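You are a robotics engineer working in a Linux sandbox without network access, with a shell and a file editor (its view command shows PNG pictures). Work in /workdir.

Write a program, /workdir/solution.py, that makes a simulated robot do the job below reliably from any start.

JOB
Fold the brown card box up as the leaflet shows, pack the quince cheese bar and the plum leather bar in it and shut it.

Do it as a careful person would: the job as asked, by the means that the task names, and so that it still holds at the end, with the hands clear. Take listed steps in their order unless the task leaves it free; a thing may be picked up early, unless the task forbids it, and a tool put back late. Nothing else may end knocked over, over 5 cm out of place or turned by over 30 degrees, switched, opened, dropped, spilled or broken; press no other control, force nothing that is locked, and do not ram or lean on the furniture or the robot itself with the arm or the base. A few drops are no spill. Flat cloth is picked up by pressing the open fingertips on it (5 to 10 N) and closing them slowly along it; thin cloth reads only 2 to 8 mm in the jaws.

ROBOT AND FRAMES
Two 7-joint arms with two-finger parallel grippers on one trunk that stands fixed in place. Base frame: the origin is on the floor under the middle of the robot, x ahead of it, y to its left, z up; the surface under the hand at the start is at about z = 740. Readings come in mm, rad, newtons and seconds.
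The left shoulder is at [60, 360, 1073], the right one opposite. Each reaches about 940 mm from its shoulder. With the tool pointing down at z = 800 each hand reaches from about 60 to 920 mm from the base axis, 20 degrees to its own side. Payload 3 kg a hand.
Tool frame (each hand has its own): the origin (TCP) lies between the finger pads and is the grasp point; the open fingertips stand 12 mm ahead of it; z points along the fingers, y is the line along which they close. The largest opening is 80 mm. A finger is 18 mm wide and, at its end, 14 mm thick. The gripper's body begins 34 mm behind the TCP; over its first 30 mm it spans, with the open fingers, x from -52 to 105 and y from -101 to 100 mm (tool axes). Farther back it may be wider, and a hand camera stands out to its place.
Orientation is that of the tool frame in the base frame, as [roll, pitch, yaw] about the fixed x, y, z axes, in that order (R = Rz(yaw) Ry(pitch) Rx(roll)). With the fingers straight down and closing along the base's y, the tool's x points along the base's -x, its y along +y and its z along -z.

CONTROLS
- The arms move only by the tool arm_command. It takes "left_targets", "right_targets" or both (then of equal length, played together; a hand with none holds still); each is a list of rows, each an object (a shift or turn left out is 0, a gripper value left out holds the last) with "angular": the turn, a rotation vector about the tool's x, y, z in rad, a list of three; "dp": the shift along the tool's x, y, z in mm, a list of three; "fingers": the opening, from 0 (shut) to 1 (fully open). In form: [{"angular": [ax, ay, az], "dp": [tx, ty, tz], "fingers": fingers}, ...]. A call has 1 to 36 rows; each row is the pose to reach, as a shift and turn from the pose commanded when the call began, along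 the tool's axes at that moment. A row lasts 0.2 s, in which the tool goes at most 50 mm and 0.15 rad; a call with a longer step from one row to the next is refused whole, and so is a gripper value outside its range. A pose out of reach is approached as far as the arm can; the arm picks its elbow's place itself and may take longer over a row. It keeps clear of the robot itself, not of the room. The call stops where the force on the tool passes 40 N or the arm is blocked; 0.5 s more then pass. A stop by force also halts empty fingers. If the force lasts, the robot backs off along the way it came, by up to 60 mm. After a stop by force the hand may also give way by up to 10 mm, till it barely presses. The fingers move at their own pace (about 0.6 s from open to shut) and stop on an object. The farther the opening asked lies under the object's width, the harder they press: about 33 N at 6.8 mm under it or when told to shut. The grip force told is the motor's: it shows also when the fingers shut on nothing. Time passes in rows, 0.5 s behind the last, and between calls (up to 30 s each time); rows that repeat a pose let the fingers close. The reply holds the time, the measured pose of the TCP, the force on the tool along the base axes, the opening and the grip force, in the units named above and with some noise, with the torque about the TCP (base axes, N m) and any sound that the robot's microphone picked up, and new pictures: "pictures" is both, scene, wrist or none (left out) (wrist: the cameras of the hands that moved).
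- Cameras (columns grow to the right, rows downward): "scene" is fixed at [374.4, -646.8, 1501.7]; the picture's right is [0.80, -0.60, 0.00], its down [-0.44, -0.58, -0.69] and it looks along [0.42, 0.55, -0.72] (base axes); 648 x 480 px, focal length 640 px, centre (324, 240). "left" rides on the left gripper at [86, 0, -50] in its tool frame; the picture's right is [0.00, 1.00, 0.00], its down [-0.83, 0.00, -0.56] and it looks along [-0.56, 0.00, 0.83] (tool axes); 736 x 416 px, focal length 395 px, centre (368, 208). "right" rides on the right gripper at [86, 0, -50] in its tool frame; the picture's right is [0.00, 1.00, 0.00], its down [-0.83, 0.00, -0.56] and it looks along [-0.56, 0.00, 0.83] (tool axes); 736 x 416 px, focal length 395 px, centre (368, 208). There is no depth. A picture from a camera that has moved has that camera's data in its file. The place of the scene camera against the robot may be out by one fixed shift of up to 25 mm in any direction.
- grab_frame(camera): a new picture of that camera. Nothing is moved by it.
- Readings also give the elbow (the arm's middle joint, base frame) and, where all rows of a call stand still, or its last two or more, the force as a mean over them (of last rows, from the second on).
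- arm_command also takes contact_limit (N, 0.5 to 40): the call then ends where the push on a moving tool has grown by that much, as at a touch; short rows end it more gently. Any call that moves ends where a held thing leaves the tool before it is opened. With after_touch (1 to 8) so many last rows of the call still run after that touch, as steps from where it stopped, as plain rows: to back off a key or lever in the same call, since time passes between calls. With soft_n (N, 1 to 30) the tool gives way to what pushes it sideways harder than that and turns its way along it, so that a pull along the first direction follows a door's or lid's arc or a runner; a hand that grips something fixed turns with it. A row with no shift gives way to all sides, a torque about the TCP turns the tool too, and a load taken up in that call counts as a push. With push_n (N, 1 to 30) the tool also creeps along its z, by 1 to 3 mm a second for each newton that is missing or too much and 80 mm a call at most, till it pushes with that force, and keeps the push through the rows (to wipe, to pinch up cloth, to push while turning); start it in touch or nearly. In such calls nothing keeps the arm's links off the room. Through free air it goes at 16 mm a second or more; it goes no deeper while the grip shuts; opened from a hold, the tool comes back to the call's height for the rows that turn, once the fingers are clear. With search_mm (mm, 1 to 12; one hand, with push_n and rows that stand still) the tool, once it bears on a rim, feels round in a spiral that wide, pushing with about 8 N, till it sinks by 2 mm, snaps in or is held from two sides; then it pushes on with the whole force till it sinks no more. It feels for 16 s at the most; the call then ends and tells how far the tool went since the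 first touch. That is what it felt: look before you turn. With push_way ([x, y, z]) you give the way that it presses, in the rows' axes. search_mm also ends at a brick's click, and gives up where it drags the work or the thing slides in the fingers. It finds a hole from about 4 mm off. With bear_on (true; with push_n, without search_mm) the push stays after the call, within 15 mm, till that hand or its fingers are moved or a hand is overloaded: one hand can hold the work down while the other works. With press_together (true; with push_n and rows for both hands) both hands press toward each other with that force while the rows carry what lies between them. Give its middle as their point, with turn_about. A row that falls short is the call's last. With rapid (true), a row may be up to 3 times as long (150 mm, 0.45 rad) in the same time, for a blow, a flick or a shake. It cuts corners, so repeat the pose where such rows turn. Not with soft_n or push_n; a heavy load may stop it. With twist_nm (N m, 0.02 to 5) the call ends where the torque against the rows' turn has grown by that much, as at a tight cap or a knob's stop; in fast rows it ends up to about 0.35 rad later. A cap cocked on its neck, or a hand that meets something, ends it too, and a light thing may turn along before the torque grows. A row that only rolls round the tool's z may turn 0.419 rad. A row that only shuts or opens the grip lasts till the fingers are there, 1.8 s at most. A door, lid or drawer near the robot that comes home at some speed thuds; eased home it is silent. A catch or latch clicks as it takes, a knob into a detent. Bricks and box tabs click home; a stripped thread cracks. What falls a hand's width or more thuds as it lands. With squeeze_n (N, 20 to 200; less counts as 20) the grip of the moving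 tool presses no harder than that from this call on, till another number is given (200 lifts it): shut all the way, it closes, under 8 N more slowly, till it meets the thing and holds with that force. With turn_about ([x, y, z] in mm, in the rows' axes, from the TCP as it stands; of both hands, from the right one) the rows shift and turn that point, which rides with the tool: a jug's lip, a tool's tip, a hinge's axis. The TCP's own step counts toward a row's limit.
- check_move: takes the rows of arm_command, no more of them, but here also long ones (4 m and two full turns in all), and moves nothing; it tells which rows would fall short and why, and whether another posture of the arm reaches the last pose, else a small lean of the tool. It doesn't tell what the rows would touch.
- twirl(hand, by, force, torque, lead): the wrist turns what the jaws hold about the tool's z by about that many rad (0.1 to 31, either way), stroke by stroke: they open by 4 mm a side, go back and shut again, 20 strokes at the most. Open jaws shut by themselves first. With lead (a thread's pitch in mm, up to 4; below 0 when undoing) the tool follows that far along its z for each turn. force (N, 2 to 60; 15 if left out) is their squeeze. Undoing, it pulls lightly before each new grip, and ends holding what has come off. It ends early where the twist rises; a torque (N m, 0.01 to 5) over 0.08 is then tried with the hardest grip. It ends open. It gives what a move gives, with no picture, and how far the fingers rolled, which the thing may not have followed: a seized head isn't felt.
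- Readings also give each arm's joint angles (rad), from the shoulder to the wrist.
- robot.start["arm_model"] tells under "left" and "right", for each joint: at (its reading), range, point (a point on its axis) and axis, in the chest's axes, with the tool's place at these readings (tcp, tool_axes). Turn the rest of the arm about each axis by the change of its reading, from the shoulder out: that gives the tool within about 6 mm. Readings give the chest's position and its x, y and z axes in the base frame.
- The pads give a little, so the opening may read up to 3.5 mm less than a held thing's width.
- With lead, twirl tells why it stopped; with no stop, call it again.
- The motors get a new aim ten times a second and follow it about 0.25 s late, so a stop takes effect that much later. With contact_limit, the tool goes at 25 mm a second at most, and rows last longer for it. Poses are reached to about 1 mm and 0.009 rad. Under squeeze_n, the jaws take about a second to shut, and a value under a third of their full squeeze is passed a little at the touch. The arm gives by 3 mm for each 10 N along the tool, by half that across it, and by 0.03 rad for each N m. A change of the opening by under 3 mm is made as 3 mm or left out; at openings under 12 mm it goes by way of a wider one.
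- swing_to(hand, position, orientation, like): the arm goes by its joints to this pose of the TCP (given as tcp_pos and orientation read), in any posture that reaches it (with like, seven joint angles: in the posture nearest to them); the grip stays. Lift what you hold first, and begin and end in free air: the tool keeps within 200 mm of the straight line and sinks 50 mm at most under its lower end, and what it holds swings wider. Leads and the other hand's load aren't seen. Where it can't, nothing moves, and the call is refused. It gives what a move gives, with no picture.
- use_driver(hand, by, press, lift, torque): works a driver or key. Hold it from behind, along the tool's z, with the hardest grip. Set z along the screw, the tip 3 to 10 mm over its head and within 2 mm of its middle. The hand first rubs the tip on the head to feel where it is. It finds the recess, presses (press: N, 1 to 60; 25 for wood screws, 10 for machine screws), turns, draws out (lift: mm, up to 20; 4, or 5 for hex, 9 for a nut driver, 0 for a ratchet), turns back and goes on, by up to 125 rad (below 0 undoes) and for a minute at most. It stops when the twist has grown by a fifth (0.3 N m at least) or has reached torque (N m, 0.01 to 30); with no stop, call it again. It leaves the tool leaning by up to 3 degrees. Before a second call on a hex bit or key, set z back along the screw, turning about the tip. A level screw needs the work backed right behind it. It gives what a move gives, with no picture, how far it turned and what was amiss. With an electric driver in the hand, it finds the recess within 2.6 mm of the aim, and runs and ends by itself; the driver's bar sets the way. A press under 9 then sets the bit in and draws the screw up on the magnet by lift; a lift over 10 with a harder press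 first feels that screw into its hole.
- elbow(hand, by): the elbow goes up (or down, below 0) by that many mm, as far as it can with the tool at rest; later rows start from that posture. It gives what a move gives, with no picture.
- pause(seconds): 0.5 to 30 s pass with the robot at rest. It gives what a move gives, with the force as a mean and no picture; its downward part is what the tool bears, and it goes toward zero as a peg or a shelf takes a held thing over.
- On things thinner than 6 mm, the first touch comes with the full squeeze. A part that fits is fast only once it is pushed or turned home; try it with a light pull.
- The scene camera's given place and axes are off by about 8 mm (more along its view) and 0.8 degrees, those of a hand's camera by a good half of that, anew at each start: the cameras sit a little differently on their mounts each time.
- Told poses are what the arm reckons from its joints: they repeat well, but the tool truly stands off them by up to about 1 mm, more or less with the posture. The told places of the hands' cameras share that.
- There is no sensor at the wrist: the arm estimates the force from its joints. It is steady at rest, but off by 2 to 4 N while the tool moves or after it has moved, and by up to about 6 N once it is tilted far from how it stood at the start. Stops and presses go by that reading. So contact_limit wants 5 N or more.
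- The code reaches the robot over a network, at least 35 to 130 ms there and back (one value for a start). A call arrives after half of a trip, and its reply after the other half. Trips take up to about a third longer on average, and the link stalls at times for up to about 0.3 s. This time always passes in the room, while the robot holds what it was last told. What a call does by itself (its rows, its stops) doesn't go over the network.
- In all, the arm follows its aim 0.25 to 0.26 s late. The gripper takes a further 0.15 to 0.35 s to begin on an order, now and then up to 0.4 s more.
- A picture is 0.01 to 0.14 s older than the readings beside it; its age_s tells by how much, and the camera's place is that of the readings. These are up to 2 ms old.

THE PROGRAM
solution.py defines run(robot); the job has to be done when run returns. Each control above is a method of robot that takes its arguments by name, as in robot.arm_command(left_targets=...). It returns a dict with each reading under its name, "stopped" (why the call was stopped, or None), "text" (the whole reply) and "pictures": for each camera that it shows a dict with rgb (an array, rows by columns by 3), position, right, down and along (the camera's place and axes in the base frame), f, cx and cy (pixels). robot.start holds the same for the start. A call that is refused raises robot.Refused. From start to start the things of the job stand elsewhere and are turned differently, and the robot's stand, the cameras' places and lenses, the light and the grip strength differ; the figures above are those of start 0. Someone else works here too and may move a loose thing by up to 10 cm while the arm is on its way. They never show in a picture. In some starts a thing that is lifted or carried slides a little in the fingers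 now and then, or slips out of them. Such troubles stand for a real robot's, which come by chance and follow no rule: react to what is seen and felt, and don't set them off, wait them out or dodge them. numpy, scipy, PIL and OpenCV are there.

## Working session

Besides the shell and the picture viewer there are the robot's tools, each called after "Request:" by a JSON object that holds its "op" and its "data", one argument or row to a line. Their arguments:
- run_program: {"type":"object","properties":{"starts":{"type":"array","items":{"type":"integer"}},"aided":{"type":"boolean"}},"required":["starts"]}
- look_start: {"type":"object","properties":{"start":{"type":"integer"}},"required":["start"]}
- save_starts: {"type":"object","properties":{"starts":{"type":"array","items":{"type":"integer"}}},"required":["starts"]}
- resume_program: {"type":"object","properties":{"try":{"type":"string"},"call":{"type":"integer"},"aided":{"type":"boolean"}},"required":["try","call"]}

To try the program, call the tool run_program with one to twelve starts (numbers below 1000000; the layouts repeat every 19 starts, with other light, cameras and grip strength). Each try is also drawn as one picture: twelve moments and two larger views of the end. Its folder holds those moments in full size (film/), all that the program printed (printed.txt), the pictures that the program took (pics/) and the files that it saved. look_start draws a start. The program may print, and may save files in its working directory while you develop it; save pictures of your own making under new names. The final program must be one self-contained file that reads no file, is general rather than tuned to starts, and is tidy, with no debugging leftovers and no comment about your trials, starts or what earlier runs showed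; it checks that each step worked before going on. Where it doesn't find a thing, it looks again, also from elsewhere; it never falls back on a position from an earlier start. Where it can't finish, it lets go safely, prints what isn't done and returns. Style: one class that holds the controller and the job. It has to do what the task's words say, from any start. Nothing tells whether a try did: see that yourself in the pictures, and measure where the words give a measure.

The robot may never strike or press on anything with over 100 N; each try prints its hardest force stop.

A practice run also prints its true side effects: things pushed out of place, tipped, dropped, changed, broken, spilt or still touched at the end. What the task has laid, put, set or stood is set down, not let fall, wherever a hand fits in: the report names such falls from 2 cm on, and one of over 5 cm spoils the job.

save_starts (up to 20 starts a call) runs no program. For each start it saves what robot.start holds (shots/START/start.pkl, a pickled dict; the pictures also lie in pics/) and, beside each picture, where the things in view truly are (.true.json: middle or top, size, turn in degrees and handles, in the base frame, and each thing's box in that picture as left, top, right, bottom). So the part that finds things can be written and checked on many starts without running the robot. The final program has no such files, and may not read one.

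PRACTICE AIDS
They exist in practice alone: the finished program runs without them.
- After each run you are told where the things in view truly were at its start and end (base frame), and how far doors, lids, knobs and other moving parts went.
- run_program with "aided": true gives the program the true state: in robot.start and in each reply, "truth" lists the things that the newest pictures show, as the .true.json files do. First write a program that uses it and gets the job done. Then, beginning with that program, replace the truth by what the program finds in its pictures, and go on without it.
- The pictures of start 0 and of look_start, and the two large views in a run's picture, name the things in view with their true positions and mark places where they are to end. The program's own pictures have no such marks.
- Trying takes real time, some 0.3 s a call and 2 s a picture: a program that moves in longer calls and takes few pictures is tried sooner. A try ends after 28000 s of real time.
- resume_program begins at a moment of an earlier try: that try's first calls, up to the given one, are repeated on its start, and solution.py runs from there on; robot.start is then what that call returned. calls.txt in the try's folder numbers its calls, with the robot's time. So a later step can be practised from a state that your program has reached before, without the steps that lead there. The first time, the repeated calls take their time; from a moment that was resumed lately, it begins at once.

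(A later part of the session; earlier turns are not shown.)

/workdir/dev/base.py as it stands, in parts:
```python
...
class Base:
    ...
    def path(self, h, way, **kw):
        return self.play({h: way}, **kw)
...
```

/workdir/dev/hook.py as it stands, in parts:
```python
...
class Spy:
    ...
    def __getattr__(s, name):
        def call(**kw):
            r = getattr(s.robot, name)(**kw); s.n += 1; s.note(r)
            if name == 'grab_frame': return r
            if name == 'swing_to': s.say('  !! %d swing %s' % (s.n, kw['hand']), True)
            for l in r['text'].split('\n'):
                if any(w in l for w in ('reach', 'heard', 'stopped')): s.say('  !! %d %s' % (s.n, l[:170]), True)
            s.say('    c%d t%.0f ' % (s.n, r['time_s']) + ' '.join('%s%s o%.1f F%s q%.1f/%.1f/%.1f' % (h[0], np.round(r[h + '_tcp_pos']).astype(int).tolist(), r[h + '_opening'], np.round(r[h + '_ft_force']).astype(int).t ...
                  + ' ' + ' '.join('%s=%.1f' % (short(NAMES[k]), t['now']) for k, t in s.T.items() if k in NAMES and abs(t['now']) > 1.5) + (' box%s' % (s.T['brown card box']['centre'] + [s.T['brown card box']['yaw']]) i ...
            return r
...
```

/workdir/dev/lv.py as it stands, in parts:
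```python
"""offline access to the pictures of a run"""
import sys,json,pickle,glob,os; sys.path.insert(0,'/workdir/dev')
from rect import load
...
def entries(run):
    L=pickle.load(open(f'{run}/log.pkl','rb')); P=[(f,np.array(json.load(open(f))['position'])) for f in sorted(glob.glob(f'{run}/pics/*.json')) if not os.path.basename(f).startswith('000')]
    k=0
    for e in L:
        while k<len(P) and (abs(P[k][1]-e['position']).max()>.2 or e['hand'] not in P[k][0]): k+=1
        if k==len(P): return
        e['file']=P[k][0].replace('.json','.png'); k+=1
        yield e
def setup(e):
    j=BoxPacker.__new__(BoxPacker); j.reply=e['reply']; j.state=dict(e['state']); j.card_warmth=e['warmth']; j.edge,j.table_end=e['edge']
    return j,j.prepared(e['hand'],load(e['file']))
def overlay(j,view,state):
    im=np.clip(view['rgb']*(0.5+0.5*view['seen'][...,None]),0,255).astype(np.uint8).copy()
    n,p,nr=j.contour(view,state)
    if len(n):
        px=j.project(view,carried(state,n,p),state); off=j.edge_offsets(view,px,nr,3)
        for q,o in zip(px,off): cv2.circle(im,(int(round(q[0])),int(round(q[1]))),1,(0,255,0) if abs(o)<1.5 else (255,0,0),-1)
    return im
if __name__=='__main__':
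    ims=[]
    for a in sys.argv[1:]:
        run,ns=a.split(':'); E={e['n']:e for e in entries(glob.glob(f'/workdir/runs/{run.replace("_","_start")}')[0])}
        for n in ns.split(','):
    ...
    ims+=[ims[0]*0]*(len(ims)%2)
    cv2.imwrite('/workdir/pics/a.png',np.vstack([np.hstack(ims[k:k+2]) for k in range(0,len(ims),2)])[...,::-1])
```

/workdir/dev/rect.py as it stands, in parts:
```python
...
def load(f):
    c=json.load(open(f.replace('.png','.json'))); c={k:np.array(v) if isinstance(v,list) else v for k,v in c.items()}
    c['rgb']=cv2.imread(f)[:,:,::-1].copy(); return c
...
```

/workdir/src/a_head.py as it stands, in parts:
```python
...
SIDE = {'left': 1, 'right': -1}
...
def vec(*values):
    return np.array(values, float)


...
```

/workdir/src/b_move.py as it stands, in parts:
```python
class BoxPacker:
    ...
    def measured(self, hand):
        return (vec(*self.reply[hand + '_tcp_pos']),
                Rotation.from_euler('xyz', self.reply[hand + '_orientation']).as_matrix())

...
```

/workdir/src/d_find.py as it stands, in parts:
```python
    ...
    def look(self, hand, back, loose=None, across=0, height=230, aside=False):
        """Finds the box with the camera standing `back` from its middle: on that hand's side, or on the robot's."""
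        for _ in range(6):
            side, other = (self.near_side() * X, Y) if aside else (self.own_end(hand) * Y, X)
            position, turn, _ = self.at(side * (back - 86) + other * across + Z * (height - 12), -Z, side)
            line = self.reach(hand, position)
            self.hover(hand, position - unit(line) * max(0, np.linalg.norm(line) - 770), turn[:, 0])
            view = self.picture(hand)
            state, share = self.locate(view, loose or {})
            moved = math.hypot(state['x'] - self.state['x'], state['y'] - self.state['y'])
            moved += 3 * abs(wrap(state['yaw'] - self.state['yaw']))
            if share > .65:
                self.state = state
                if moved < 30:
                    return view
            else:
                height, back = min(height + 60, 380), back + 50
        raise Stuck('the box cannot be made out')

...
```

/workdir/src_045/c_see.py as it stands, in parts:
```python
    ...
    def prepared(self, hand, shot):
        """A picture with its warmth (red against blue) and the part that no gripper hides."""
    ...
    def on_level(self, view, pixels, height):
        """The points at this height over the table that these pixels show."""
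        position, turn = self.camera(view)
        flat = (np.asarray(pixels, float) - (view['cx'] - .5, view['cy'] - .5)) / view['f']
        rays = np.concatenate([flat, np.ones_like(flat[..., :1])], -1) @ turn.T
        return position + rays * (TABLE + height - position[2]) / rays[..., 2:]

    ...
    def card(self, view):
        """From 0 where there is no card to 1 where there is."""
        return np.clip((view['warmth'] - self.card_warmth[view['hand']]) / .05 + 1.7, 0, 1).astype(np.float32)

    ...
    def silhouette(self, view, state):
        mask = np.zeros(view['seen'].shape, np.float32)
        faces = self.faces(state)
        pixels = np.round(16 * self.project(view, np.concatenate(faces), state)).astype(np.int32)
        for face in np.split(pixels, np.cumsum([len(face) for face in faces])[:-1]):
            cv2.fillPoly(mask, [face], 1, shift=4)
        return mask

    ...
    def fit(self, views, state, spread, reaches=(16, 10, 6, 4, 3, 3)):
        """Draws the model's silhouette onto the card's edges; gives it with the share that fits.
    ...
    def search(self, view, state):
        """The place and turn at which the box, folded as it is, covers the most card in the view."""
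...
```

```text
truly, parts that move: brown card box right back ear turns from 90 (shut) to 0 (open) degrees: 0 at the start, -52.2 to 146.6 on the way, 89.6 at the end; brown card box right side turns from 90 (shut) to 0 (open) degrees: 0 at the start, 0 to 152.8 on the way, 89.4 at the end; brown card box right lid wing turns from 90 (shut) to 0 (open) degrees: 0 at the start, 0 to 159.2 on the way, 94.1 at the end; brown card box back wall turns from 90 (shut) to 0 (open) degrees: -0 at the start, -1.3 to 90.5 on the way, 87.5 at the end; brown card box lid turns from 90 (shut) to 0 (open) degrees: 0 at the start, -2.3 to 93.4 on the way, 93.4 at the end; brown card box right front ear turns from 90 (shut) to 0 (open) degrees: -0 at the start, -52.3 to 146.8 on the way, 89.6 at the end; brown card box inner wall turns from 90 (shut) to 0 (open) degrees: 0 at the start, 0 to 107.9 on the way, 97.1 at the end; brown card box front wall turns from 90 (shut) to 0 (open) degrees: -0 at the start, -1.6 to 90.8 on the way, 89.5 at the end
While a wing does not stand: the right hand was stopped: stopped in row 11 (right hand): the force on the tool passed its limit at 40 N (the readings are from after the stop); the commanded pose is now the measured one
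The box is folded, packed and shut.

start 316: the program ran to its end; ended at 909 s after 415 calls; force stops 1, the hardest at 40 N; side effects: none; picture: runs/048_start316/film.png
truly, at the start (base frame, mm): brown card box middle [701.0, -136.0, 741.0], turned 177.0 degrees; quince cheese bar middle [732.0, 117.0, 750.0], turned -113.0 degrees; brown card box inside top [701.0, -137.0, 743.0], turned 177.0 degrees; plum leather bar middle [885.0, 94.0, 750.0], turned 111.0 degrees; brown card box right lid wing middle [585.0, -350.0, 741.0], turned to 0.0 degrees (shut 90.0, open 0.0); brown card box right back ear middle [581.0, -240.0, 741.0], turned to 0.0 degrees (shut 90.0, open 0.0); brown card box lid middle [691.0, -352.0, 741.0], turned to 0.0 degrees (shut 90.0, open 0.0); brown card box back wall middle [696.0, -246.0, 741.0], turned to -0.0 degrees (shut 90.0, open 0.0); brown card box lid flap middle [686.0, -452.0, 741.0], turned to 0.0 degrees (shut 90.0, open 0.0); brown card box inner wall middle [709.0, 29.0, 741.0], turned to 0.0 degrees (shut 90.0, open 0.0); brown card box right front ear middle [591.0, -18.0, 741.0], turned to -0.0 degrees (shut 90.0, open 0.0); brown card box right side middle [586.0, -130.0, 741.0], turned to 0.0 degrees (shut 90.0, open 0.0); brown card box left lid wing middle [796.0, -360.0, 741.0], turned to 0.0 degrees (shut 90.0, open 0.0); brown card box wall top middle [708.0, 2.0, 741.0], turned to -0.0 degrees (shut 90.0, open 0.0); brown card box left back ear middle [811.0, -251.0, 741.0], turned to 0.0 degrees (shut 90.0, open 0.0); brown card box front wall middle [707.0, -25.0, 741.0], turned to -0.0 degrees (shut 90.0, open 0.0)
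truly, at the end (base frame, mm): brown card box wall top middle [613.0, 281.0, 790.0], turned to 81.4 degrees (shut 90.0, open 0.0); brown card box front wall middle [613.0, 285.0, 766.0], turned to 89.5 degrees (shut 90.0, open 0.0); brown card box inner wall middle [613.0, 278.0, 767.0], turned to 97.6 degrees (shut 90.0, open 0.0); brown card box lid flap middle [613.0, 273.0, 766.0], turned to 87.0 degrees (shut 90.0, open 0.0); brown card box lid middle [614.0, 192.0, 788.0], turned to 92.9 degrees (shut 90.0, open 0.0); brown card box right lid wing middle [528.0, 193.0, 769.0], turned to 94.3 degrees (shut 90.0, open 0.0); brown card box right side middle [522.0, 197.0, 766.0], turned to 89.3 degrees (shut 90.0, open 0.0); brown card box left side middle [706.0, 199.0, 766.0], turned to 89.5 degrees (shut 90.0, open 0.0); brown card box back wall middle [615.0, 111.0, 766.0], turned to 88.4 degrees (shut 90.0, open 0.0)
truly, parts that move: brown card box right lid wing turns from 90 (shut) to 0 (open) degrees: 0 at the start, 0 to 159.1 on the way, 94.3 at the end; brown card box right back ear turns from 90 (shut) to 0 (open) degrees: 0 at the start, -27.9 to 147.3 on the way, 89.5 at the end; brown card box lid turns from 90 (shut) to 0 (open) degrees: 0 at the start, -2.3 to 92.9 on the way, 92.9 at the end; brown card box back wall turns from 90 (shut) to 0 (open) degrees: -0 at the start, -1.8 to 90.5 on the way, 88.4 at the end; brown card box lid flap turns from 90 (shut) to 0 (open) degrees: 0 at the start, 0 to 110.9 on the way, 87 at the end; brown card box inner wall turns from 90 (shut) to 0 (open) degrees: 0 at the start, 0 to 110 on the way, 97.6 at the end; brown card box right front ear turns from 90 (shut) to 0 (open) degrees: -0 at the start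, -27.9 to 147.1 on the way, 89.6 at the end; brown card box right side turns from 90 (shut) to 0 (open) degrees: 0 at the start, 0 to 146.7 on the way, 89.3 at the end
While looking round: the views of the blank do not agree
While a side is not bent: the right arm could not follow
While a side is not bent: the right arm could not follow
While a side is not bent: the right arm could not follow
While a side is not bent: the right arm could not follow
While the front wall is not locked: the right hand was stopped: stopped in row 4 (left hand): the force on the tool passed its limit at 40 N (the readings are from after the stop); the commanded pose is now the measured one
The box is folded, packed and shut.

start 338: the program ran to its end; ended at 776 s after 374 calls; force stops 0; side effects: none; picture: runs/048_start338/film.png
truly, at the start (base frame, mm): brown card box middle [716.0, -325.0, 741.0], turned 177.0 degrees; quince cheese bar middle [699.0, 141.0, 750.0], turned -130.0 degrees; brown card box inside top [716.0, -327.0, 743.0], turned 177.0 degrees; plum leather bar middle [646.0, -64.0, 750.0], turned 0.0 degrees; brown card box right back ear middle [595.0, -429.0, 741.0], turned to 0.0 degrees (shut 90.0, open 0.0); brown card box right side middle [601.0, -319.0, 741.0], turned to 0.0 degrees (shut 90.0, open 0.0); brown card box right lid wing middle [599.0, -539.0, 741.0], turned to 0.0 degrees (shut 90.0, open 0.0); brown card box back wall middle [710.0, -436.0, 741.0], turned to -0.0 degrees (shut 90.0, open 0.0); brown card box right front ear middle [607.0, -207.0, 741.0], turned to -0.0 degrees (shut 90.0, open 0.0); brown card box inner wall middle [725.0, -160.0, 741.0], turned to 0.0 degrees (shut 90.0, open 0.0); brown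 card box lid middle [704.0, -541.0, 741.0], turned to 0.0 degrees (shut 90.0, open 0.0); brown card box wall top middle [724.0, -187.0, 741.0], turned to -0.0 degrees (shut 90.0, open 0.0)
truly, at the end (base frame, mm): brown card box wall top middle [616.0, 293.0, 790.0], turned to 81.7 degrees (shut 90.0, open 0.0); brown card box lid flap middle [616.0, 285.0, 772.0], turned to 89.2 degrees (shut 90.0, open 0.0); brown card box front wall middle [616.0, 296.0, 766.0], turned to 89.5 degrees (shut 90.0, open 0.0); brown card box inner wall middle [616.0, 289.0, 767.0], turned to 97.4 degrees (shut 90.0, open 0.0); brown card box lid middle [614.0, 203.0, 791.0], turned to 90.5 degrees (shut 90.0, open 0.0); brown card box right lid wing middle [528.0, 209.0, 772.0], turned to 93.6 degrees (shut 90.0, open 0.0); brown card box right side middle [522.0, 212.0, 766.0], turned to 89.1 degrees (shut 90.0, open 0.0); brown card box left side middle [706.0, 207.0, 766.0], turned to 89.5 degrees (shut 90.0, open 0.0); brown card box back wall middle [612.0, 122.0, 766.0], turned to 88.6 degrees (shut 90.0, open 0.0); leaflet middle [1008.0, -381.0, 873.0], turned -77.0 degrees
truly, parts that move: brown card box right back ear turns from 90 (shut) to 0 (open) degrees: 0 at the start, -27.5 to 146.8 on the way, 89.5 at the end; brown card box right side turns from 90 (shut) to 0 (open) degrees: 0 at the start, 0 to 146 on the way, 89.1 at the end; brown card box right lid wing turns from 90 (shut) to 0 (open) degrees: 0 at the start, 0 to 158 on the way, 93.6 at the end; brown card box back wall turns from 90 (shut) to 0 (open) degrees: -0 at the start, -0.6 to 90.5 on the way, 88.6 at the end; brown card box right front ear turns from 90 (shut) to 0 (open) degrees: -0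 at the start, -27.5 to 147.2 on the way, 89.6 at the end; brown card box inner wall turns from 90 (shut) to 0 (open) degrees: 0 at the start, 0 to 107.7 on the way, 97.4 at the end; brown card box lid turns from 90 (shut) to 0 (open) degrees: 0 at the start, -2.3 to 90.5 on the way, 90.5 at the end; brown card box wall top turns from 90 (shut) to 0 (open) degrees: -0 at the start, -0.1 to 98.1 on the way, 81.7 at the end
The box is folded, packed and shut.

start 358: the program ran to its end; ended at 860 s after 397 calls; force stops 3, the hardest at 40 N; side effects: none; picture: runs/048_start358/film.png
truly, at the start (base frame, mm): brown card box middle [715.0, -208.0, 741.0], turned 172.0 degrees; quince cheese bar middle [609.0, 120.0, 750.0], turned 79.0 degrees; brown card box inside top [715.0, -210.0, 743.0], turned 172.0 degrees; plum leather bar middle [769.0, 155.0, 750.0], turned 141.0 degrees; brown card box right back ear middle [585.0, -301.0, 741.0], turned to 0.0 degrees (shut 90.0, open 0.0); brown card box right lid wing middle [579.0, -410.0, 741.0], turned to 0.0 degrees (shut 90.0, open 0.0); brown card box right side middle [601.0, -191.0, 741.0], turned to 0.0 degrees (shut 90.0, open 0.0); brown card box right front ear middle [617.0, -80.0, 741.0], turned to -0.0 degrees (shut 90.0, open 0.0); brown card box back wall middle [699.0, -318.0, 741.0], turned to -0.0 degrees (shut 90.0, open 0.0); brown card box lid middle [684.0, -422.0, 741.0], turned to 0.0 degrees (shut 90.0, open 0.0); brown card box inner wall middle [739.0, -45.0, 741.0], turned to 0.0 degrees (shut 90.0, open 0.0); brown card box wall top middle [735.0, -71.0, 741.0], turned to -0.0 degrees (shut 90.0, open 0.0); brown card box front wall middle [731.0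, -99.0, 741.0], turned to -0.0 degrees (shut 90.0, open 0.0); brown card box lid flap middle [669.0, -522.0, 741.0], turned to 0.0 degrees (shut 90.0, open 0.0); brown card box left lid wing middle [788.0, -441.0, 741.0], turned to 0.0 degrees (shut 90.0, open 0.0); brown card box left back ear middle [813.0, -334.0, 741.0], turned to 0.0 degrees (shut 90.0, open 0.0)
truly, at the end (base frame, mm): brown card box wall top middle [615.0, 291.0, 790.0], turned to 81.2 degrees (shut 90.0, open 0.0); brown card box front wall middle [615.0, 294.0, 766.0], turned to 89.5 degrees (shut 90.0, open 0.0); brown card box inner wall middle [615.0, 287.0, 767.0], turned to 97.8 degrees (shut 90.0, open 0.0); brown card box lid flap middle [615.0, 284.0, 767.0], turned to 88.5 degrees (shut 90.0, open 0.0); brown card box lid middle [613.0, 202.0, 788.0], turned to 91.6 degrees (shut 90.0, open 0.0); brown card box right lid wing middle [527.0, 207.0, 770.0], turned to 92.3 degrees (shut 90.0, open 0.0); brown card box right side middle [521.0, 210.0, 766.0], turned to 89.2 degrees (shut 90.0, open 0.0); brown card box left lid wing middle [699.0, 203.0, 770.0], turned to 93.9 degrees (shut 90.0, open 0.0); brown card box left side middle [705.0, 205.0, 766.0], turned to 89.6 degrees (shut 90.0, open 0.0); brown card box back wall middle [611.0, 121.0, 766.0], turned to 89.3 degrees (shut 90.0, open 0.0)
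truly, parts that move: brown card box right back ear turns from 90 (shut) to 0 (open) degrees: 0 at the start, -37.8 to 146.6 on the way, 89.5 at the end; brown card box right lid wing turns from 90 (shut) to 0 (open) degrees: 0 at the start, 0 to 155.6 on the way, 92.3 at the end; brown card box right side turns from 90 (shut) to 0 (open) degrees: 0 at the start, 0 to 149 on the way, 89.2 at the end; brown card box right front ear turns from 90 (shut) to 0 (open) degrees: -0 at the start, -37.9 to 146.9 on the way, 89.6 at the end; brown card box back wall turns from 90 (shut) to 0 (open) degrees: -0 at the start, -1.1 to 90.5 on the way, 89.3 at the end; brown card box lid turns from 90 (shut) to 0 (open) degrees: 0 at the start, -2.1 to 91.6 on the way, 91.6 at the end; brown card box inner wall turns from 90 (shut) to 0 (open) degrees: 0 at the start, 0 to 108.8 on the way, 97.8 at the end; brown card box wall top turns from 90 (shut) to 0 (open) degrees: -0 at the start, -0.1 to 97.1 on the way, 81.2 at the end
Moving the quince cheese bar: the left hand was stopped: stopped in row 4 (left hand): the held thing left the tool; the commanded pose is now the measured one
Moving the plum leather bar: the left hand was stopped: stopped in row 4 (left hand): the held thing left the tool; the commanded pose is now the measured one
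Moving the plum leather bar: the left hand was stopped: stopped in row 9 (left hand): the held thing left the tool; the commanded pose is now the measured one
While a side is not bent: the right hand was stopped: stopped in row 6 (right hand): the force on the tool passed its limit at 40 N (the readings are from after the stop); the commanded pose is now the measured one
While a side is not bent: the right hand was stopped: stopped in row 5 (right hand): the force on the tool passed its limit at 40 N (the readings are from after the stop); the commanded pose is now the measured one
While a wing does not stand: the left hand was stopped: stopped in row 9 (left hand): the force on the tool passed its limit at 40 N (the readings are from after the stop); the commanded pose is now the measured one
The box is folded, packed and shut.

start 378: the program ran to its end; ended at 761 s after 367 calls; force stops 0; side effects: none; picture: runs/048_start378/film.png
truly, at the start (base frame, mm): brown card box middle [696.0, -177.0, 741.0], turned 179.0 degrees; quince cheese bar middle [634.0, 200.0, 750.0], turned 52.0 degrees; brown card box inside top [696.0, -179.0, 743.0], turned 179.0 degrees; plum leather bar middle [783.0, 111.0, 750.0], turned 42.0 degrees; brown card box right side middle [580.0, -175.0, 741.0], turned to 0.0 degrees (shut 90.0, open 0.0); brown card box right back ear middle [578.0, -285.0, 741.0], turned to 0.0 degrees (shut 90.0, open 0.0); brown card box right front ear middle [583.0, -62.0, 741.0], turned to -0.0 degrees (shut 90.0, open 0.0); brown card box right lid wing middle [586.0, -394.0, 741.0], turned to 0.0 degrees (shut 90.0, open 0.0); brown card box back wall middle [694.0, -288.0, 741.0], turned to -0.0 degrees (shut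 90.0, open 0.0); brown card box front wall middle [698.0, -66.0, 741.0], turned to -0.0 degrees (shut 90.0, open 0.0); brown card box lid middle [692.0, -393.0, 741.0], turned to 0.0 degrees (shut 90.0, open 0.0); brown card box wall top middle [699.0, -39.0, 741.0], turned to -0.0 degrees (shut 90.0, open 0.0); brown card box inner wall middle [699.0, -12.0, 741.0], turned to 0.0 degrees (shut 90.0, open 0.0); brown card box left side middle [812.0, -179.0, 741.0], turned to 0.0 degrees (shut 90.0, open 0.0); brown card box left back ear middle [809.0, -289.0, 741.0], turned to 0.0 degrees (shut 90.0, open 0.0)
truly, at the end (base frame, mm): brown card box wall top middle [659.0, 290.0, 790.0], turned to 83.2 degrees (shut 90.0, open 0.0); brown card box front wall middle [659.0, 293.0, 766.0], turned to 89.4 degrees (shut 90.0, open 0.0); brown card box inner wall middle [659.0, 286.0, 767.0], turned to 95.9 degrees (shut 90.0, open 0.0); brown card box lid flap middle [660.0, 282.0, 767.0], turned to 86.8 degrees (shut 90.0, open 0.0); brown card box lid middle [661.0, 200.0, 788.0], turned to 93.0 degrees (shut 90.0, open 0.0); brown card box right lid wing middle [574.0, 201.0, 769.0], turned to 90.2 degrees (shut 90.0, open 0.0); brown card box right side middle [569.0, 204.0, 766.0], turned to 89.3 degrees (shut 90.0, open 0.0); brown card box left side middle [753.0, 208.0, 766.0], turned to 89.3 degrees (shut 90.0, open 0.0); brown card box back wall middle [663.0, 119.0, 766.0], turned to 88.0 degrees (shut 90.0, open 0.0)
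truly, parts that move: brown card box right side turns from 90 (shut) to 0 (open) degrees: 0 at the start, 0 to 150.1 on the way, 89.3 at the end; brown card box right back ear turns from 90 (shut) to 0 (open) degrees: 0 at the start, -42.3 to 147.2 on the way, 89.4 at the end; brown card box right front ear turns from 90 (shut) to 0 (open) degrees: -0 at the start, -42.4 to 147 on the way, 89.6 at the end; brown card box right lid wing turns from 90 (shut) to 0 (open) degrees: 0 at the start, 0 to 152.4 on the way, 90.2 at the end; brown card box back wall turns from 90 (shut) to 0 (open) degrees: -0 at the start, -0.7 to 90.5 on the way, 88 at the end; brown card box front wall turns from 90 (shut) to 0 (open) degrees: -0 at the start, -1.5 to 90.7 on the way, 89.4 at the end; brown card box lid turns from 90 (shut) to 0 (open) degrees: 0 at the start, -2.3 to 93 on the way, 93 at the end; brown card box wall top turns from 90 (shut) to 0 (open) degrees: -0 at the start, -0 to 97.8 on the way, 83.2 at the end
The box is folded, packed and shut.

start 398: the program ran to its end; ended at 805 s after 384 calls; force stops 3, the hardest at 40 N; side effects: none; picture: runs/048_start398/film.png
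truly, at the start (base frame, mm): brown card box middle [664.0, -221.0, 741.0], turned 171.0 degrees; quince cheese bar middle [731.0, 35.0, 750.0], turned 176.0 degrees; brown card box inside top [663.0, -223.0, 743.0], turned 171.0 degrees; plum leather bar middle [650.0, 201.0, 750.0], turned 143.0 degrees; brown card box right side middle [549.0, -203.0, 741.0], turned to 0.0 degrees (shut 90.0, open 0.0); brown card box right back ear middle [533.0, -312.0, 741.0], turned to 0.0 degrees (shut 90.0, open 0.0); brown card box back wall middle [647.0, -331.0, 741.0], turned to -0.0 degrees (shut 90.0, open 0.0); brown card box right front ear middle [567.0, -92.0, 741.0], turned to -0.0 degrees (shut 90.0, open 0.0); brown card box front wall middle [681.0, -112.0, 741.0], turned to -0.0 degrees (shut 90.0, open 0.0); brown card box right lid wing middle [525.0, -422.0, 741.0], turned to 0.0 degrees (shut 90.0, open 0.0); brown card box wall top middle [685.0, -85.0, 741.0], turned to -0.0 degrees (shut 90.0, open 0.0); brown card box lid middle [630.0, -435.0, 741.0], turned to -0.0 degrees (shut 90.0, open 0.0); brown card box left side middle [778.0, -239.0, 741.0], turned to 0.0 degrees (shut 90.0, open 0.0); brown card box left back ear middle [761.0, -348.0, 741.0], turned to 0.0 degrees (shut 90.0, open 0.0); brown card box inner wall middle [689.0, -58.0, 741.0], turned to 0.0 degrees (shut 90.0, open 0.0); brown card box left front ear middle [795.0, -128.0, 741.0], turned to -0.0 degrees (shut 90.0, open 0.0)
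truly, at the end (base frame, mm): brown card box wall top middle [612.0, 284.0, 790.0], turned to 84.2 degrees (shut 90.0, open 0.0); brown card box front wall middle [612.0, 287.0, 766.0], turned to 89.4 degrees (shut 90.0, open 0.0); brown card box inner wall middle [612.0, 280.0, 767.0], turned to 94.9 degrees (shut 90.0, open 0.0); brown card box lid flap middle [612.0, 276.0, 767.0], turned to 88.3 degrees (shut 90.0, open 0.0); brown card box lid middle [613.0, 195.0, 788.0], turned to 91.8 degrees (shut 90.0, open 0.0); brown card box right lid wing middle [527.0, 197.0, 769.0], turned to 94.7 degrees (shut 90.0, open 0.0); brown card box right side middle [521.0, 199.0, 766.0], turned to 89.3 degrees (shut 90.0, open 0.0); brown card box left side middle [705.0, 201.0, 766.0], turned to 89.4 degrees (shut 90.0, open 0.0); brown card box back wall middle [614.0, 113.0, 766.0], turned to 89.3 degrees (shut 90.0, open 0.0)
truly, parts that move: brown card box right side turns from 90 (shut) to 0 (open) degrees: 0 at the start, 0 to 152.1 on the way, 89.3 at the end; brown card box right back ear turns from 90 (shut) to 0 (open) degrees: 0 at the start, -49.9 to 146.7 on the way, 89.5 at the end; brown card box back wall turns from 90 (shut) to 0 (open) degrees: -0 at the start, -0.3 to 90.5 on the way, 89.3 at the end; brown card box right front ear turns from 90 (shut) to 0 (open) degrees: -0 at the start, -49.9 to 147.4 on the way, 89.6 at the end; brown card box front wall turns from 90 (shut) to 0 (open) degrees: -0 at the start, -2.3 to 90.7 on the way, 89.4 at the end; brown card box right lid wing turns from 90 (shut) to 0 (open) degrees: 0 at the start, 0 to 160 on the way, 94.7 at the end; brown card box wall top turns from 90 (shut) to 0 (open) degrees: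 -0 at the start, -0.1 to 98.1 on the way, 84.2 at the end; brown card box lid turns from 90 (shut) to 0 (open) degrees: -0 at the start, -2.4 to 91.8 on the way, 91.8 at the end
While a side is not bent: the right hand was stopped: stopped in row 6 (right hand): the force on the tool passed its limit at 40 N (the readings are from after the stop); the commanded pose is now the measured one
While a wing does not stand: the right hand was stopped: stopped in row 5 (right hand): the force on the tool passed its limit at 40 N (the readings are from after the stop); the commanded pose is now the measured one
The box is folded, packed and shut.

start 406: the program ran to its end; ended at 82 s after 37 calls; force stops 0; side effects: none; picture: runs/048_start406/film.png
truly, at the start (base frame, mm): brown card box middle [701.0, -189.0, 741.0], turned -178.0 degrees; quince cheese bar middle [660.0, 140.0, 750.0], turned -129.0 degrees; brown card box inside top [701.0, -190.0, 743.0], turned -178.0 degrees; plum leather bar middle [882.0, 165.0, 750.0], turned 116.0 degrees; brown card box right back ear middle [590.0, -303.0, 741.0], turned to 0.0 degrees (shut 90.0, open 0.0); brown card box right side middle [585.0, -193.0, 741.0], turned to 0.0 degrees (shut 90.0, open 0.0); brown card box right lid wing middle [604.0, -412.0, 741.0], turned to 0.0 degrees (shut 90.0, open 0.0); brown card box right front ear middle [581.0, -81.0, 741.0], turned to -0.0 degrees (shut 90.0, open 0.0); brown card box back wall middle [705.0, -299.0, 741.0], turned to -0.0 degrees (shut 90.0, open 0.0); brown card box lid middle [709.0, -405.0, 741.0], turned to 0.0 degrees (shut 90.0, open 0.0); brown card box front wall middle [696.0, -78.0, 741.0], turned to -0.0 degrees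 (shut 90.0, open 0.0); brown card box inner wall middle [694.0, -24.0, 741.0], turned to 0.0 degrees (shut 90.0, open 0.0); brown card box wall top middle [695.0, -51.0, 741.0], turned to -0.0 degrees (shut 90.0, open 0.0); brown card box lid flap middle [714.0, -506.0, 741.0], turned to 0.0 degrees (shut 90.0, open 0.0)
truly, at the end (base frame, mm): brown card box middle [701.0, -189.0, 741.0], turned -178.0 degrees; quince cheese bar middle [660.0, 140.0, 750.0], turned -129.0 degrees; brown card box inside top [701.0, -190.0, 743.0], turned -178.0 degrees; plum leather bar middle [882.0, 165.0, 750.0], turned 116.0 degrees; brown card box right lid wing middle [604.0, -412.0, 741.0], turned to 0.0 degrees (shut 90.0, open 0.0); brown card box lid middle [709.0, -405.0, 741.0], turned to 0.0 degrees (shut 90.0, open 0.0); brown card box right back ear middle [590.0, -303.0, 741.0], turned to 0.0 degrees (shut 90.0, open 0.0); brown card box lid flap middle [714.0, -506.0, 741.0], turned to 0.0 degrees (shut 90.0, open 0.0); brown card box back wall middle [705.0, -299.0, 741.0], turned to -0.0 degrees (shut 90.0, open 0.0); brown card box left lid wing middle [815.0, -404.0, 741.0], turned to 0.0 degrees (shut 90.0, open 0.0); brown card box right side middle [585.0, -193.0, 741.0], turned to 0.0 degrees (shut 90.0, open 0.0); brown card box left back ear middle [820.0, -294.0, 741.0], turned to 0.0 degrees (shut 90.0, open 0.0); brown card box left side middle [816.0, -184.0, 741.0], turned to 0.0 degrees (shut 90.0, open 0.0); brown card box right front ear middle [581.0, -81.0, 741.0], turned to -0.0 degrees (shut 90.0, open 0.0); brown card box front wall middle [696.0, -78.0, 741.0], turned to -0.0 degrees (shut 90.0, open 0.0)
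truly, parts that move: brown card box right back ear turns from 90 (shut) to 0 (open) degrees: 0 at the start, 0 to 0 on the way, 0 at the end; brown card box right side turns from 90 (shut) to 0 (open) degrees: 0 at the start, 0 to 0 on the way, 0 at the end; brown card box right lid wing turns from 90 (shut) to 0 (open) degrees: 0 at the start, 0 to 0 on the way, 0 at the end; brown card box right front ear turns from 90 (shut) to 0 (open) degrees: -0 at the start, -0 to -0 on the way, -0 at the end; brown card box back wall turns from 90 (shut) to 0 (open) degrees: -0 at the start, -0 to -0 on the way, -0 at the end; brown card box lid turns from 90 (shut) to 0 (open) degrees: 0 at the start, 0 to 0 on the way, 0 at the end; brown card box front wall turns from 90 (shut) to 0 (open) degrees: -0 at the start, -0 to -0 on the way, -0 at the end; brown card box inner wall turns from 90 (shut) to 0 (open) degrees: 0 at the start, 0 to 0 on the way, 0 at the end
While looking round: the views of the blank do not agree
While looking round: the views of the blank do not agree
While looking round: the views of the blank do not agree
Given up: the flat box cannot be found. Not done: finding the things, making room, folding the tray, folding the lid, packing and shutting
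```

```bash
cd /workdir; cp -r src src_048; cat > /tmp/sv.py <<'EOF'
import sys; sys.path.insert(0,'/workdir/dev')
from lv import *
def replay(run,first,draw=True):
    E=list(entries('/workdir/runs/'+run))[first:first+5]
    j,_=setup(E[0]); j.state={}; j.card_warmth=dict(E[0]['warmth']); views=[]
    for e in E:
        j.reply=e['reply']; views.append(j.prepared(e['hand'],load(e['file'])))
    return j,views,E
if __name__=='__main__':
    j,views,E=replay(sys.argv[1],int(sys.argv[2]))
    middle = j.on_level(views[0], (views[0]['cx'], views[0]['cy']), 0)
    j.state = j.search(views[0], {'x': middle[0], 'y': middle[1]}); print(j.state,E[-1]['truth'] and {k:E[-1]['truth'][k] for k in ('x','y','yaw')})
    spread = {'x': 20, 'y': 20, 'yaw': 5} | {(hand, k): 4 if k < 3 else .5 for hand in SIDE for k in range(6)}
    state = j.fit(views, j.state, spread, (24, 20, 16, 10, 6))[0]
    for hand in SIDE:
        j.card_warmth[hand] = np.median(np.concatenate([view['warmth'][j.silhouette(view, state) * view['seen'] > 0] for view in views if view['hand'] == hand]))
    j.state = j.fit(views, state, spread, (10, 6, 4, 3, 3))[0]
    print(j.card_warmth,{k:round(float(v),1) for k,v in j.state.items()},[round(j.fit([v], j.state, {'x': 1e-3}, (3,))[1],2) for v in views])
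    ims=[overlay(j,v,j.state) for v in views]+[np.repeat((j.card(views[3])*255).astype(np.uint8)[...,None],3,2)]
    cv2.imwrite('/workdir/pics/a.png',np.vstack([np.hstack(ims[k:k+2]) for k in range(0,len(ims),2)])[...,::-1])
EOF
python3 /tmp/sv.py 048_start192 0; python3 /tmp/sv.py 048_start316 0; python3 /tmp/sv.py 048_start406 0
```

```text
{'x': 644.0, 'y': -340.0, 'yaw': 357} {'x': 647.0, 'y': -337.0, 'yaw': -3.0}
{'left': np.float32(0.13489838), 'right': np.float32(0.115156904)} {'x': 648.8, 'y': -338.1, 'yaw': 356.7, ('left', 0): 0.3, ('left', 1): 6.3, ('left', 2): 5.4, ('left', 3): 0.2, ('left', 4): -0.0, ('left', 5): 0.0, ('right', 0): -2.4, ('right', 1): -1.8, ('right', 2): 13.8, ('right', 3): -0.4, ('right', 4): 0.5, ('right', 5): -0.1} [np.float64(0.95), np.float64(0.93), np.float64(0.94), np.float64(0.98), np.float64(0.64)]
{'x': 696.0, 'y': -148.0, 'yaw': 357} {'x': 701.0, 'y': -136.0, 'yaw': -3.0}
{'left': np.float32(0.1409077), 'right': np.float32(0.1261631)} {'x': 702.3, 'y': -137.3, 'yaw': 357.2, ('left', 0): 2.6, ('left', 1): 0.1, ('left', 2): 0.3, ('left', 3): -0.0, ('left', 4): -0.5, ('left', 5): 0.5, ('right', 0): 7.8, ('right', 1): -0.6, ('right', 2): -8.6, ('right', 3): -0.6, ('right', 4): 0.3, ('right', 5): 0.5} [np.float64(0.98), np.float64(0.9), np.float64(0.96), np.float64(0.97), np.float64(0.67)]
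{'x': 700.0, 'y': -180.0, 'yaw': 0} {'x': 701.0, 'y': -189.0, 'yaw': 2.0}
{'left': np.float32(0.10962355), 'right': np.float32(0.10902186)} {'x': 697.4, 'y': -186.6, 'yaw': 1.8, ('left', 0): -2.7, ('left', 1): 1.4, ('left', 2): 3.6, ('left', 3): 0.1, ('left', 4): -0.2, ('left', 5): 0.3, ('right', 0): 4.1, ('right', 1): -4.0, ('right', 2): -2.5, ('right', 3): -0.4, ('right', 4): -0.8, ('right', 5): -0.4} [np.float64(0.97), np.float64(0.96), np.float64(0.58), np.float64(0.98), np.float64(0.6)]
```

View /workdir/pics/a.png

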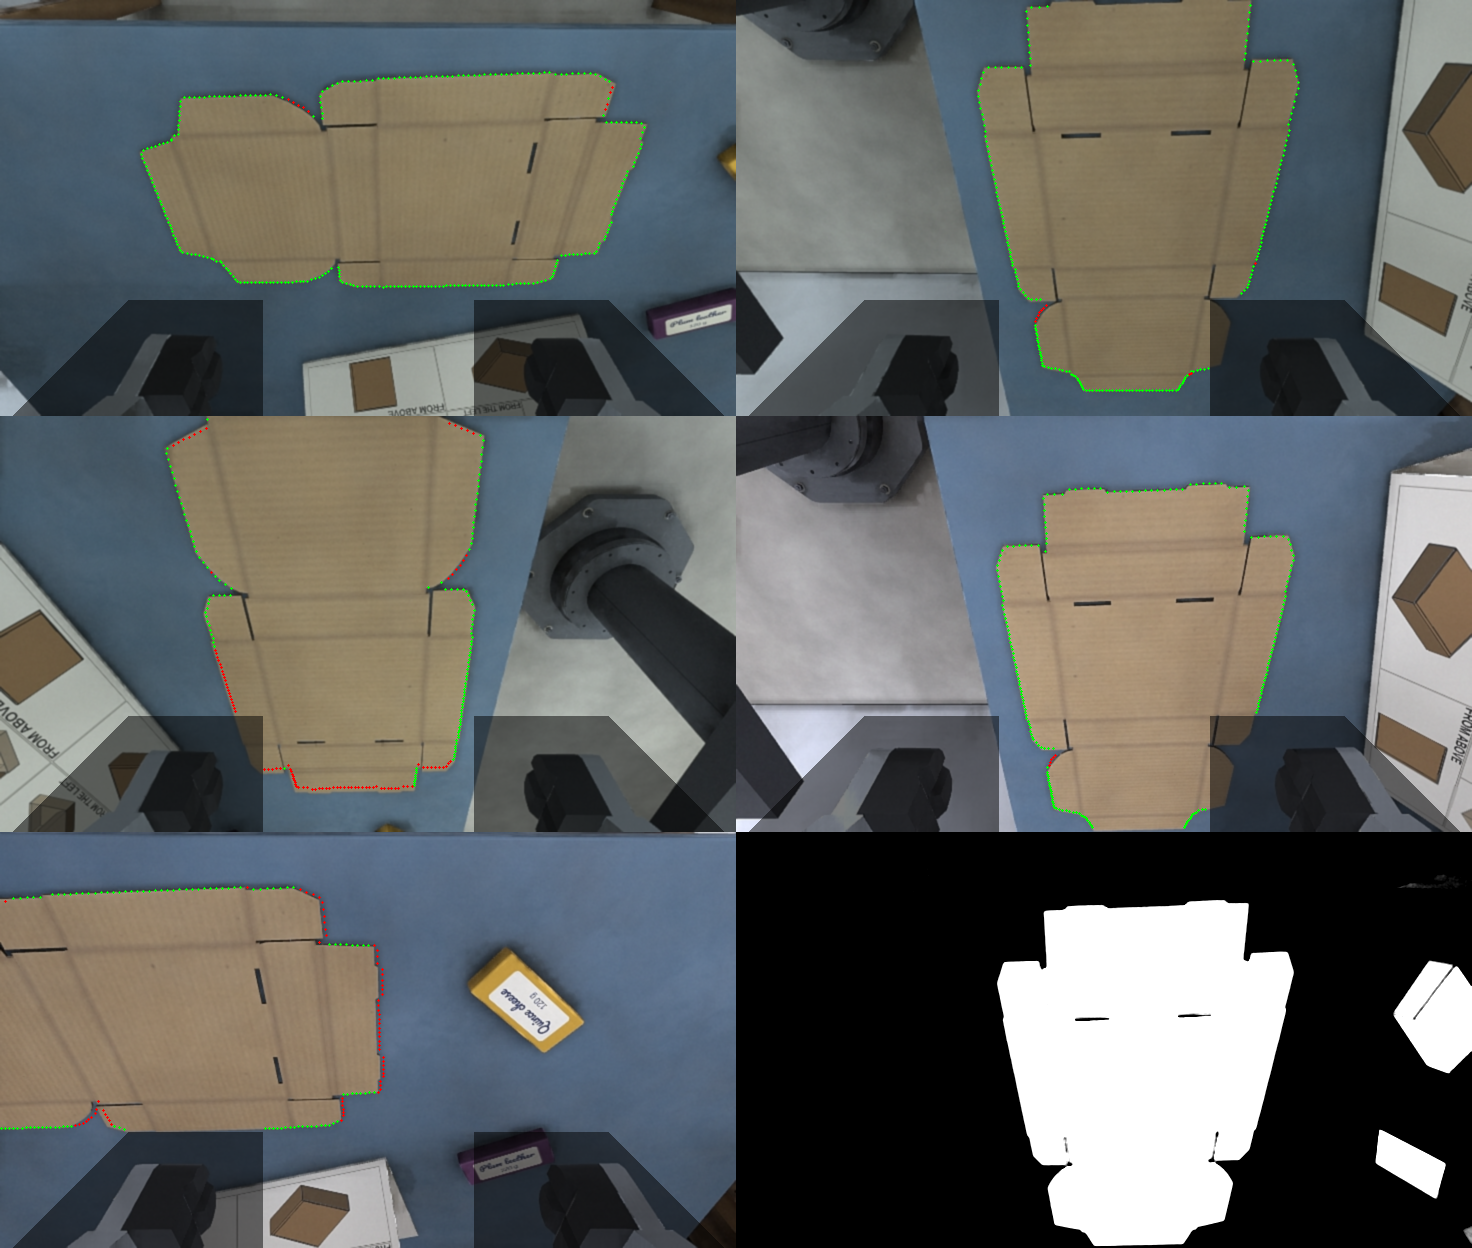

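```bash
cd /workdir && cat > /tmp/sv2.py <<'EOF'
import sys; sys.path.insert(0,'/tmp')
from sv import *
np.set_printoptions(precision=1,suppress=True,linewidth=200)
for run,first in (('048_start406',0),('048_start406',5),('048_start406',10),('048_start192',0),('048_start316',0),('048_start276',0)):
    j,views,E=replay(run,first)
    middle = j.on_level(views[0], (views[0]['cx'], views[0]['cy']), 0)
    t=E[-1]['truth']; j.state={k:t[k] for k in ('x','y','yaw')}
    spread = {'x': 20, 'y': 20, 'yaw': 5} | {(hand, k): 4 if k < 3 else .5 for hand in SIDE for k in range(6)}
    state = j.fit(views, j.state, spread, (24, 20, 16, 10, 6))[0]
    j.state = j.fit(views, state, spread, (10,10,10,8,8, 6,6, 4, 3, 3))[0]
    print(run,first,vec(*j.state.values()))
    for e,v in zip(E,views):
        j.reply=e['reply']; p,R=j.measured(e['hand']); J=json.load(open(e['file'].replace('.png','.json')))
        s,sh=j.fit([v],j.state,{'x':8,'y':8,'yaw':3},(6,4,3,3))
        print('  ',e['hand'],'moved since reply',v['position']-(p+R@vec(86,0,-50)),'turn',np.degrees(np.linalg.norm(R@Y-v['right'])).round(2),'age',J.get('age_s'),'share',round(j.fit([v], j.state, {'x': 1e-3}, (3,))[1],2),'own fit',round(sh,2),vec(*[s[k]-j.state[k] for k in ('x','y','yaw')]),'q',vec(*e['reply'][e['hand']+'_joint angles']))
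EOF
python3 /tmp/sv2.py; cat runs/048_start406/pics/$(ls runs/048_start406/pics | grep json | sed -n 5p)
```

```text
048_start406 0 [ 697.4 -186.6    1.8   -2.7    1.4    3.6    0.1   -0.2    0.3    4.    -4.    -2.6   -0.4   -0.8   -0.4]
   right moved since reply [-1.6  0.5  0.1] turn 0.08 age 0.031 share 0.97 own fit 0.97 [ 0.2  0.1 -0. ] q [ 0.1 -0.2  0.1  2.3  0.   1.   0.2]
   right moved since reply [-1.3  0.6 -0.1] turn 0.02 age 0.032 share 0.96 own fit 0.96 [-0.2  0.4 -0. ] q [ 0.3  0.5  0.2  1.6 -0.1  1.1  2.1]
   right moved since reply [-1.4  0.1  0.2] turn 0.06 age 0.024 share 0.58 own fit 0.64 [-0.2 -1.4  0.1] q [-0.4  0.2  0.3  1.9 -0.1  1.  -1.6]
   left moved since reply [ 0.1  0.8 -0.1] turn 0.09 age 0.045 share 0.98 own fit 0.98 [ 0. -0. -0.] q [ 0.4  0.5  0.2  1.5 -0.1  1.2 -1. ]
   left moved since reply [-0.1  0.1 -0.1] turn 0.03 age 0.05 share 0.6 own fit 0.96 [ 0.1 -3.8 -0. ] q [ 0.6  0.3  0.   1.8 -0.   1.   0.7]
048_start406 5 [ 697.3 -187.1    1.8   -2.7    1.8    3.7    0.2   -0.2    0.4    4.2   -2.4   -2.2   -0.4   -0.8   -0.3]
   right moved since reply [-1.4  0.6  0.1] turn 0.01 age 0.032 share 0.94 own fit 0.95 [-0.2  0.3  0. ] q [-0.1 -0.1  0.5  2.1  0.   1.1  0.4]
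   right moved since reply [-1.   0.6  0.4] turn 0.05 age 0.037 share 0.93 own fit 0.96 [-0.  -0.7 -0.1] q [ 0.3  0.4  0.2  1.6 -0.1  1.1  2.1]
   right moved since reply [-1.5  0.3 -0.2] turn 0.06 age 0.055 share 0.63 own fit 0.62 [-0.2  0.2  0.1] q [-0.4  0.2  0.3  1.9 -0.1  1.  -1.7]
   left moved since reply [ 0.3  0.3 -0.6] turn 0.05 age 0.043 share 0.98 own fit 0.98 [ 0.   0.2 -0. ] q [ 0.5  0.5  0.   1.5 -0.   1.2 -1. ]
   left moved since reply [-0.3  0.2 -0.2] turn 0.05 age 0.038 share 0.59 own fit 0.93 [ 0.1 -3.3 -0.1] q [ 0.8  0.3 -0.1  1.8  0.   1.1  0.6]
048_start406 10 [ 697.1 -185.4    2.1   -4.7    0.7    2.9    0.1    0.     0.2    2.5   -4.2   -3.2   -0.3   -0.6   -0.6]
   right moved since reply [-1.4  0.9  0.1] turn 0.05 age 0.027 share 0.97 own fit 0.97 [ 0.1 -0.2 -0. ] q [-0.4 -0.2  0.3  2.3  0.1  1.  -0.1]
   right moved since reply [-1.3  0.3  0.3] turn 0.03 age 0.042 share 0.96 own fit 0.97 [-0.1  0.5  0. ] q [ 0.4  0.5  0.1  1.6 -0.1  1.1  2.1]
   right moved since reply [-1.3  0.1  0.2] turn 0.06 age 0.023 share 0.49 own fit 0.65 [-0.2 -3.6  0.1] q [-0.3  0.2  0.2  1.9 -0.1  1.  -1.7]
   left moved since reply [ 0.5  0.4 -0.7] turn 0.06 age 0.028 share 0.97 own fit 0.97 [0.  0.1 0. ] q [ 0.7  0.5 -0.2  1.5  0.1  1.2 -1.1]
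   left moved since reply [-0.   0.2 -0.2] turn 0.06 age 0.046 share 0.55 own fit 0.94 [ 0.2 -5.4 -0.1] q [ 0.9  0.3 -0.3  1.8  0.1  1.1  0.6]
048_start192 0 [ 648.8 -338.1   -3.3    0.8    5.6    7.3    0.2   -0.1    0.1   -2.2   -1.8   14.2   -0.4    0.5   -0.1]
   right moved since reply [0.8 1.1 0.3] turn 0.14 age 0.102 share 0.96 own fit 0.95 [ 0.5  0.4 -0.1] q [-0.  -0.2  0.2  2.3  0.   1.   0.1]
   right moved since reply [ 0.7  1.  -0. ] turn 0.1 age 0.113 share 0.93 own fit 0.97 [-0.   0.6  0. ] q [ 0.1  0.3  0.2  1.8 -0.1  1.1  1.8]
   right moved since reply [0.5 0.6 0.1] turn 0.1 age 0.091 share 0.95 own fit 0.96 [-0.  -0.7 -0. ] q [-0.6  0.4  0.3  1.7 -0.1  1.1 -1.8]
   left moved since reply [-0.   0.3 -0. ] turn 0.1 age 0.111 share 1.0 own fit 1.0 [-0.1 -0.1  0. ] q [ 0.7  1.   0.1  0.6 -0.1  1.5 -0.9]
   left moved since reply [-0.  -0.  -0.1] turn 0.13 age 0.096 share 0.62 own fit 1.0 [ 0.1  3.5 -0.1] q [ 0.9  0.6 -0.1  1.3  0.1  1.2  0.8]
048_start316 0 [ 702.2 -137.3   -2.8    2.4   -0.1    2.3   -0.    -0.4    0.5    7.7   -0.5   -7.7   -0.6    0.3    0.5]
   right moved since reply [ 1.3 -0.3  0.4] turn 0.17 age 0.091 share 0.98 own fit 0.99 [ 0.  -0.1  0.1] q [ 0.1 -0.2  0.1  2.3  0.   1.   0.1]
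   right moved since reply [1.  0.3 0.2] turn 0.15 age 0.099 share 0.93 own fit 0.94 [-0.  -0.1  0. ] q [ 0.5  0.5 -0.   1.5  0.   1.2  2.1]
   right moved since reply [ 1.1 -0.4  0.3] turn 0.09 age 0.087 share 0.96 own fit 0.97 [-0.  -0.3 -0. ] q [-0.2  0.2  0.1  1.9 -0.   1.  -1.6]
   left moved since reply [-0.1  0.   0.1] turn 0.17 age 0.09 share 0.98 own fit 0.98 [-0.   0.3 -0. ] q [ 0.3  0.4  0.2  1.6 -0.1  1.1 -1. ]
   left moved since reply [-0.3  0.1 -0.1] turn 0.1 age 0.074 share 0.63 own fit 0.92 [ 0.3  5.  -0.1] q [ 0.5  0.2  0.1  1.9 -0.   1.   0.6]
048_start276 0 [ 692.4 -228.7   22.4   -0.1    4.1   -6.3    0.5    0.3   -0.6   -7.2   -1.1   -2.6   -0.     0.4   -0.7]
   right moved since reply [ 1.  -0.2  0.5] turn 0.06 age 0.045 share 0.95 own fit 0.94 [ 0.4 -0.5  0. ] q [ 0.1 -0.2  0.1  2.3  0.   1.   0.1]
   right moved since reply [1.3 0.1 0.1] turn 0.01 age 0.049 share 0.93 own fit 0.95 [-0.3  0.6  0. ] q [ 0.3  0.4  0.2  1.6 -0.1  1.1  2. ]
   right moved since reply [ 1.3 -0.   0.3] turn 0.06 age 0.04 share 0.97 own fit 0.98 [-0.1 -0.3  0. ] q [-0.4  0.3  0.2  1.9 -0.1  1.  -1.7]
   left moved since reply [-0.5  0.   0.2] turn 0.07 age 0.035 share 0.96 own fit 0.96 [-0.1  0.1  0. ] q [ 0.4  0.6  0.2  1.3 -0.1  1.2 -0.9]
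   left moved since reply [-0.2 -0.1 -0.2] turn 0.05 age 0.035 share 0.98 own fit 0.98 [-0.1  0.2 -0.1] q [ 0.7  0.3  0.   1.7 -0.   1.1  0.7]
{"position": [666.5, 37.6, 1079.6], "right": [1.0, 0.0051, -0.0002], "down": [0.0043, -0.8282, 0.5603], "along": [0.0027, -0.5603, -0.8283], "f": 394.6, "cx": 368.0, "cy": 208.0, "age_s": 0.032}
```

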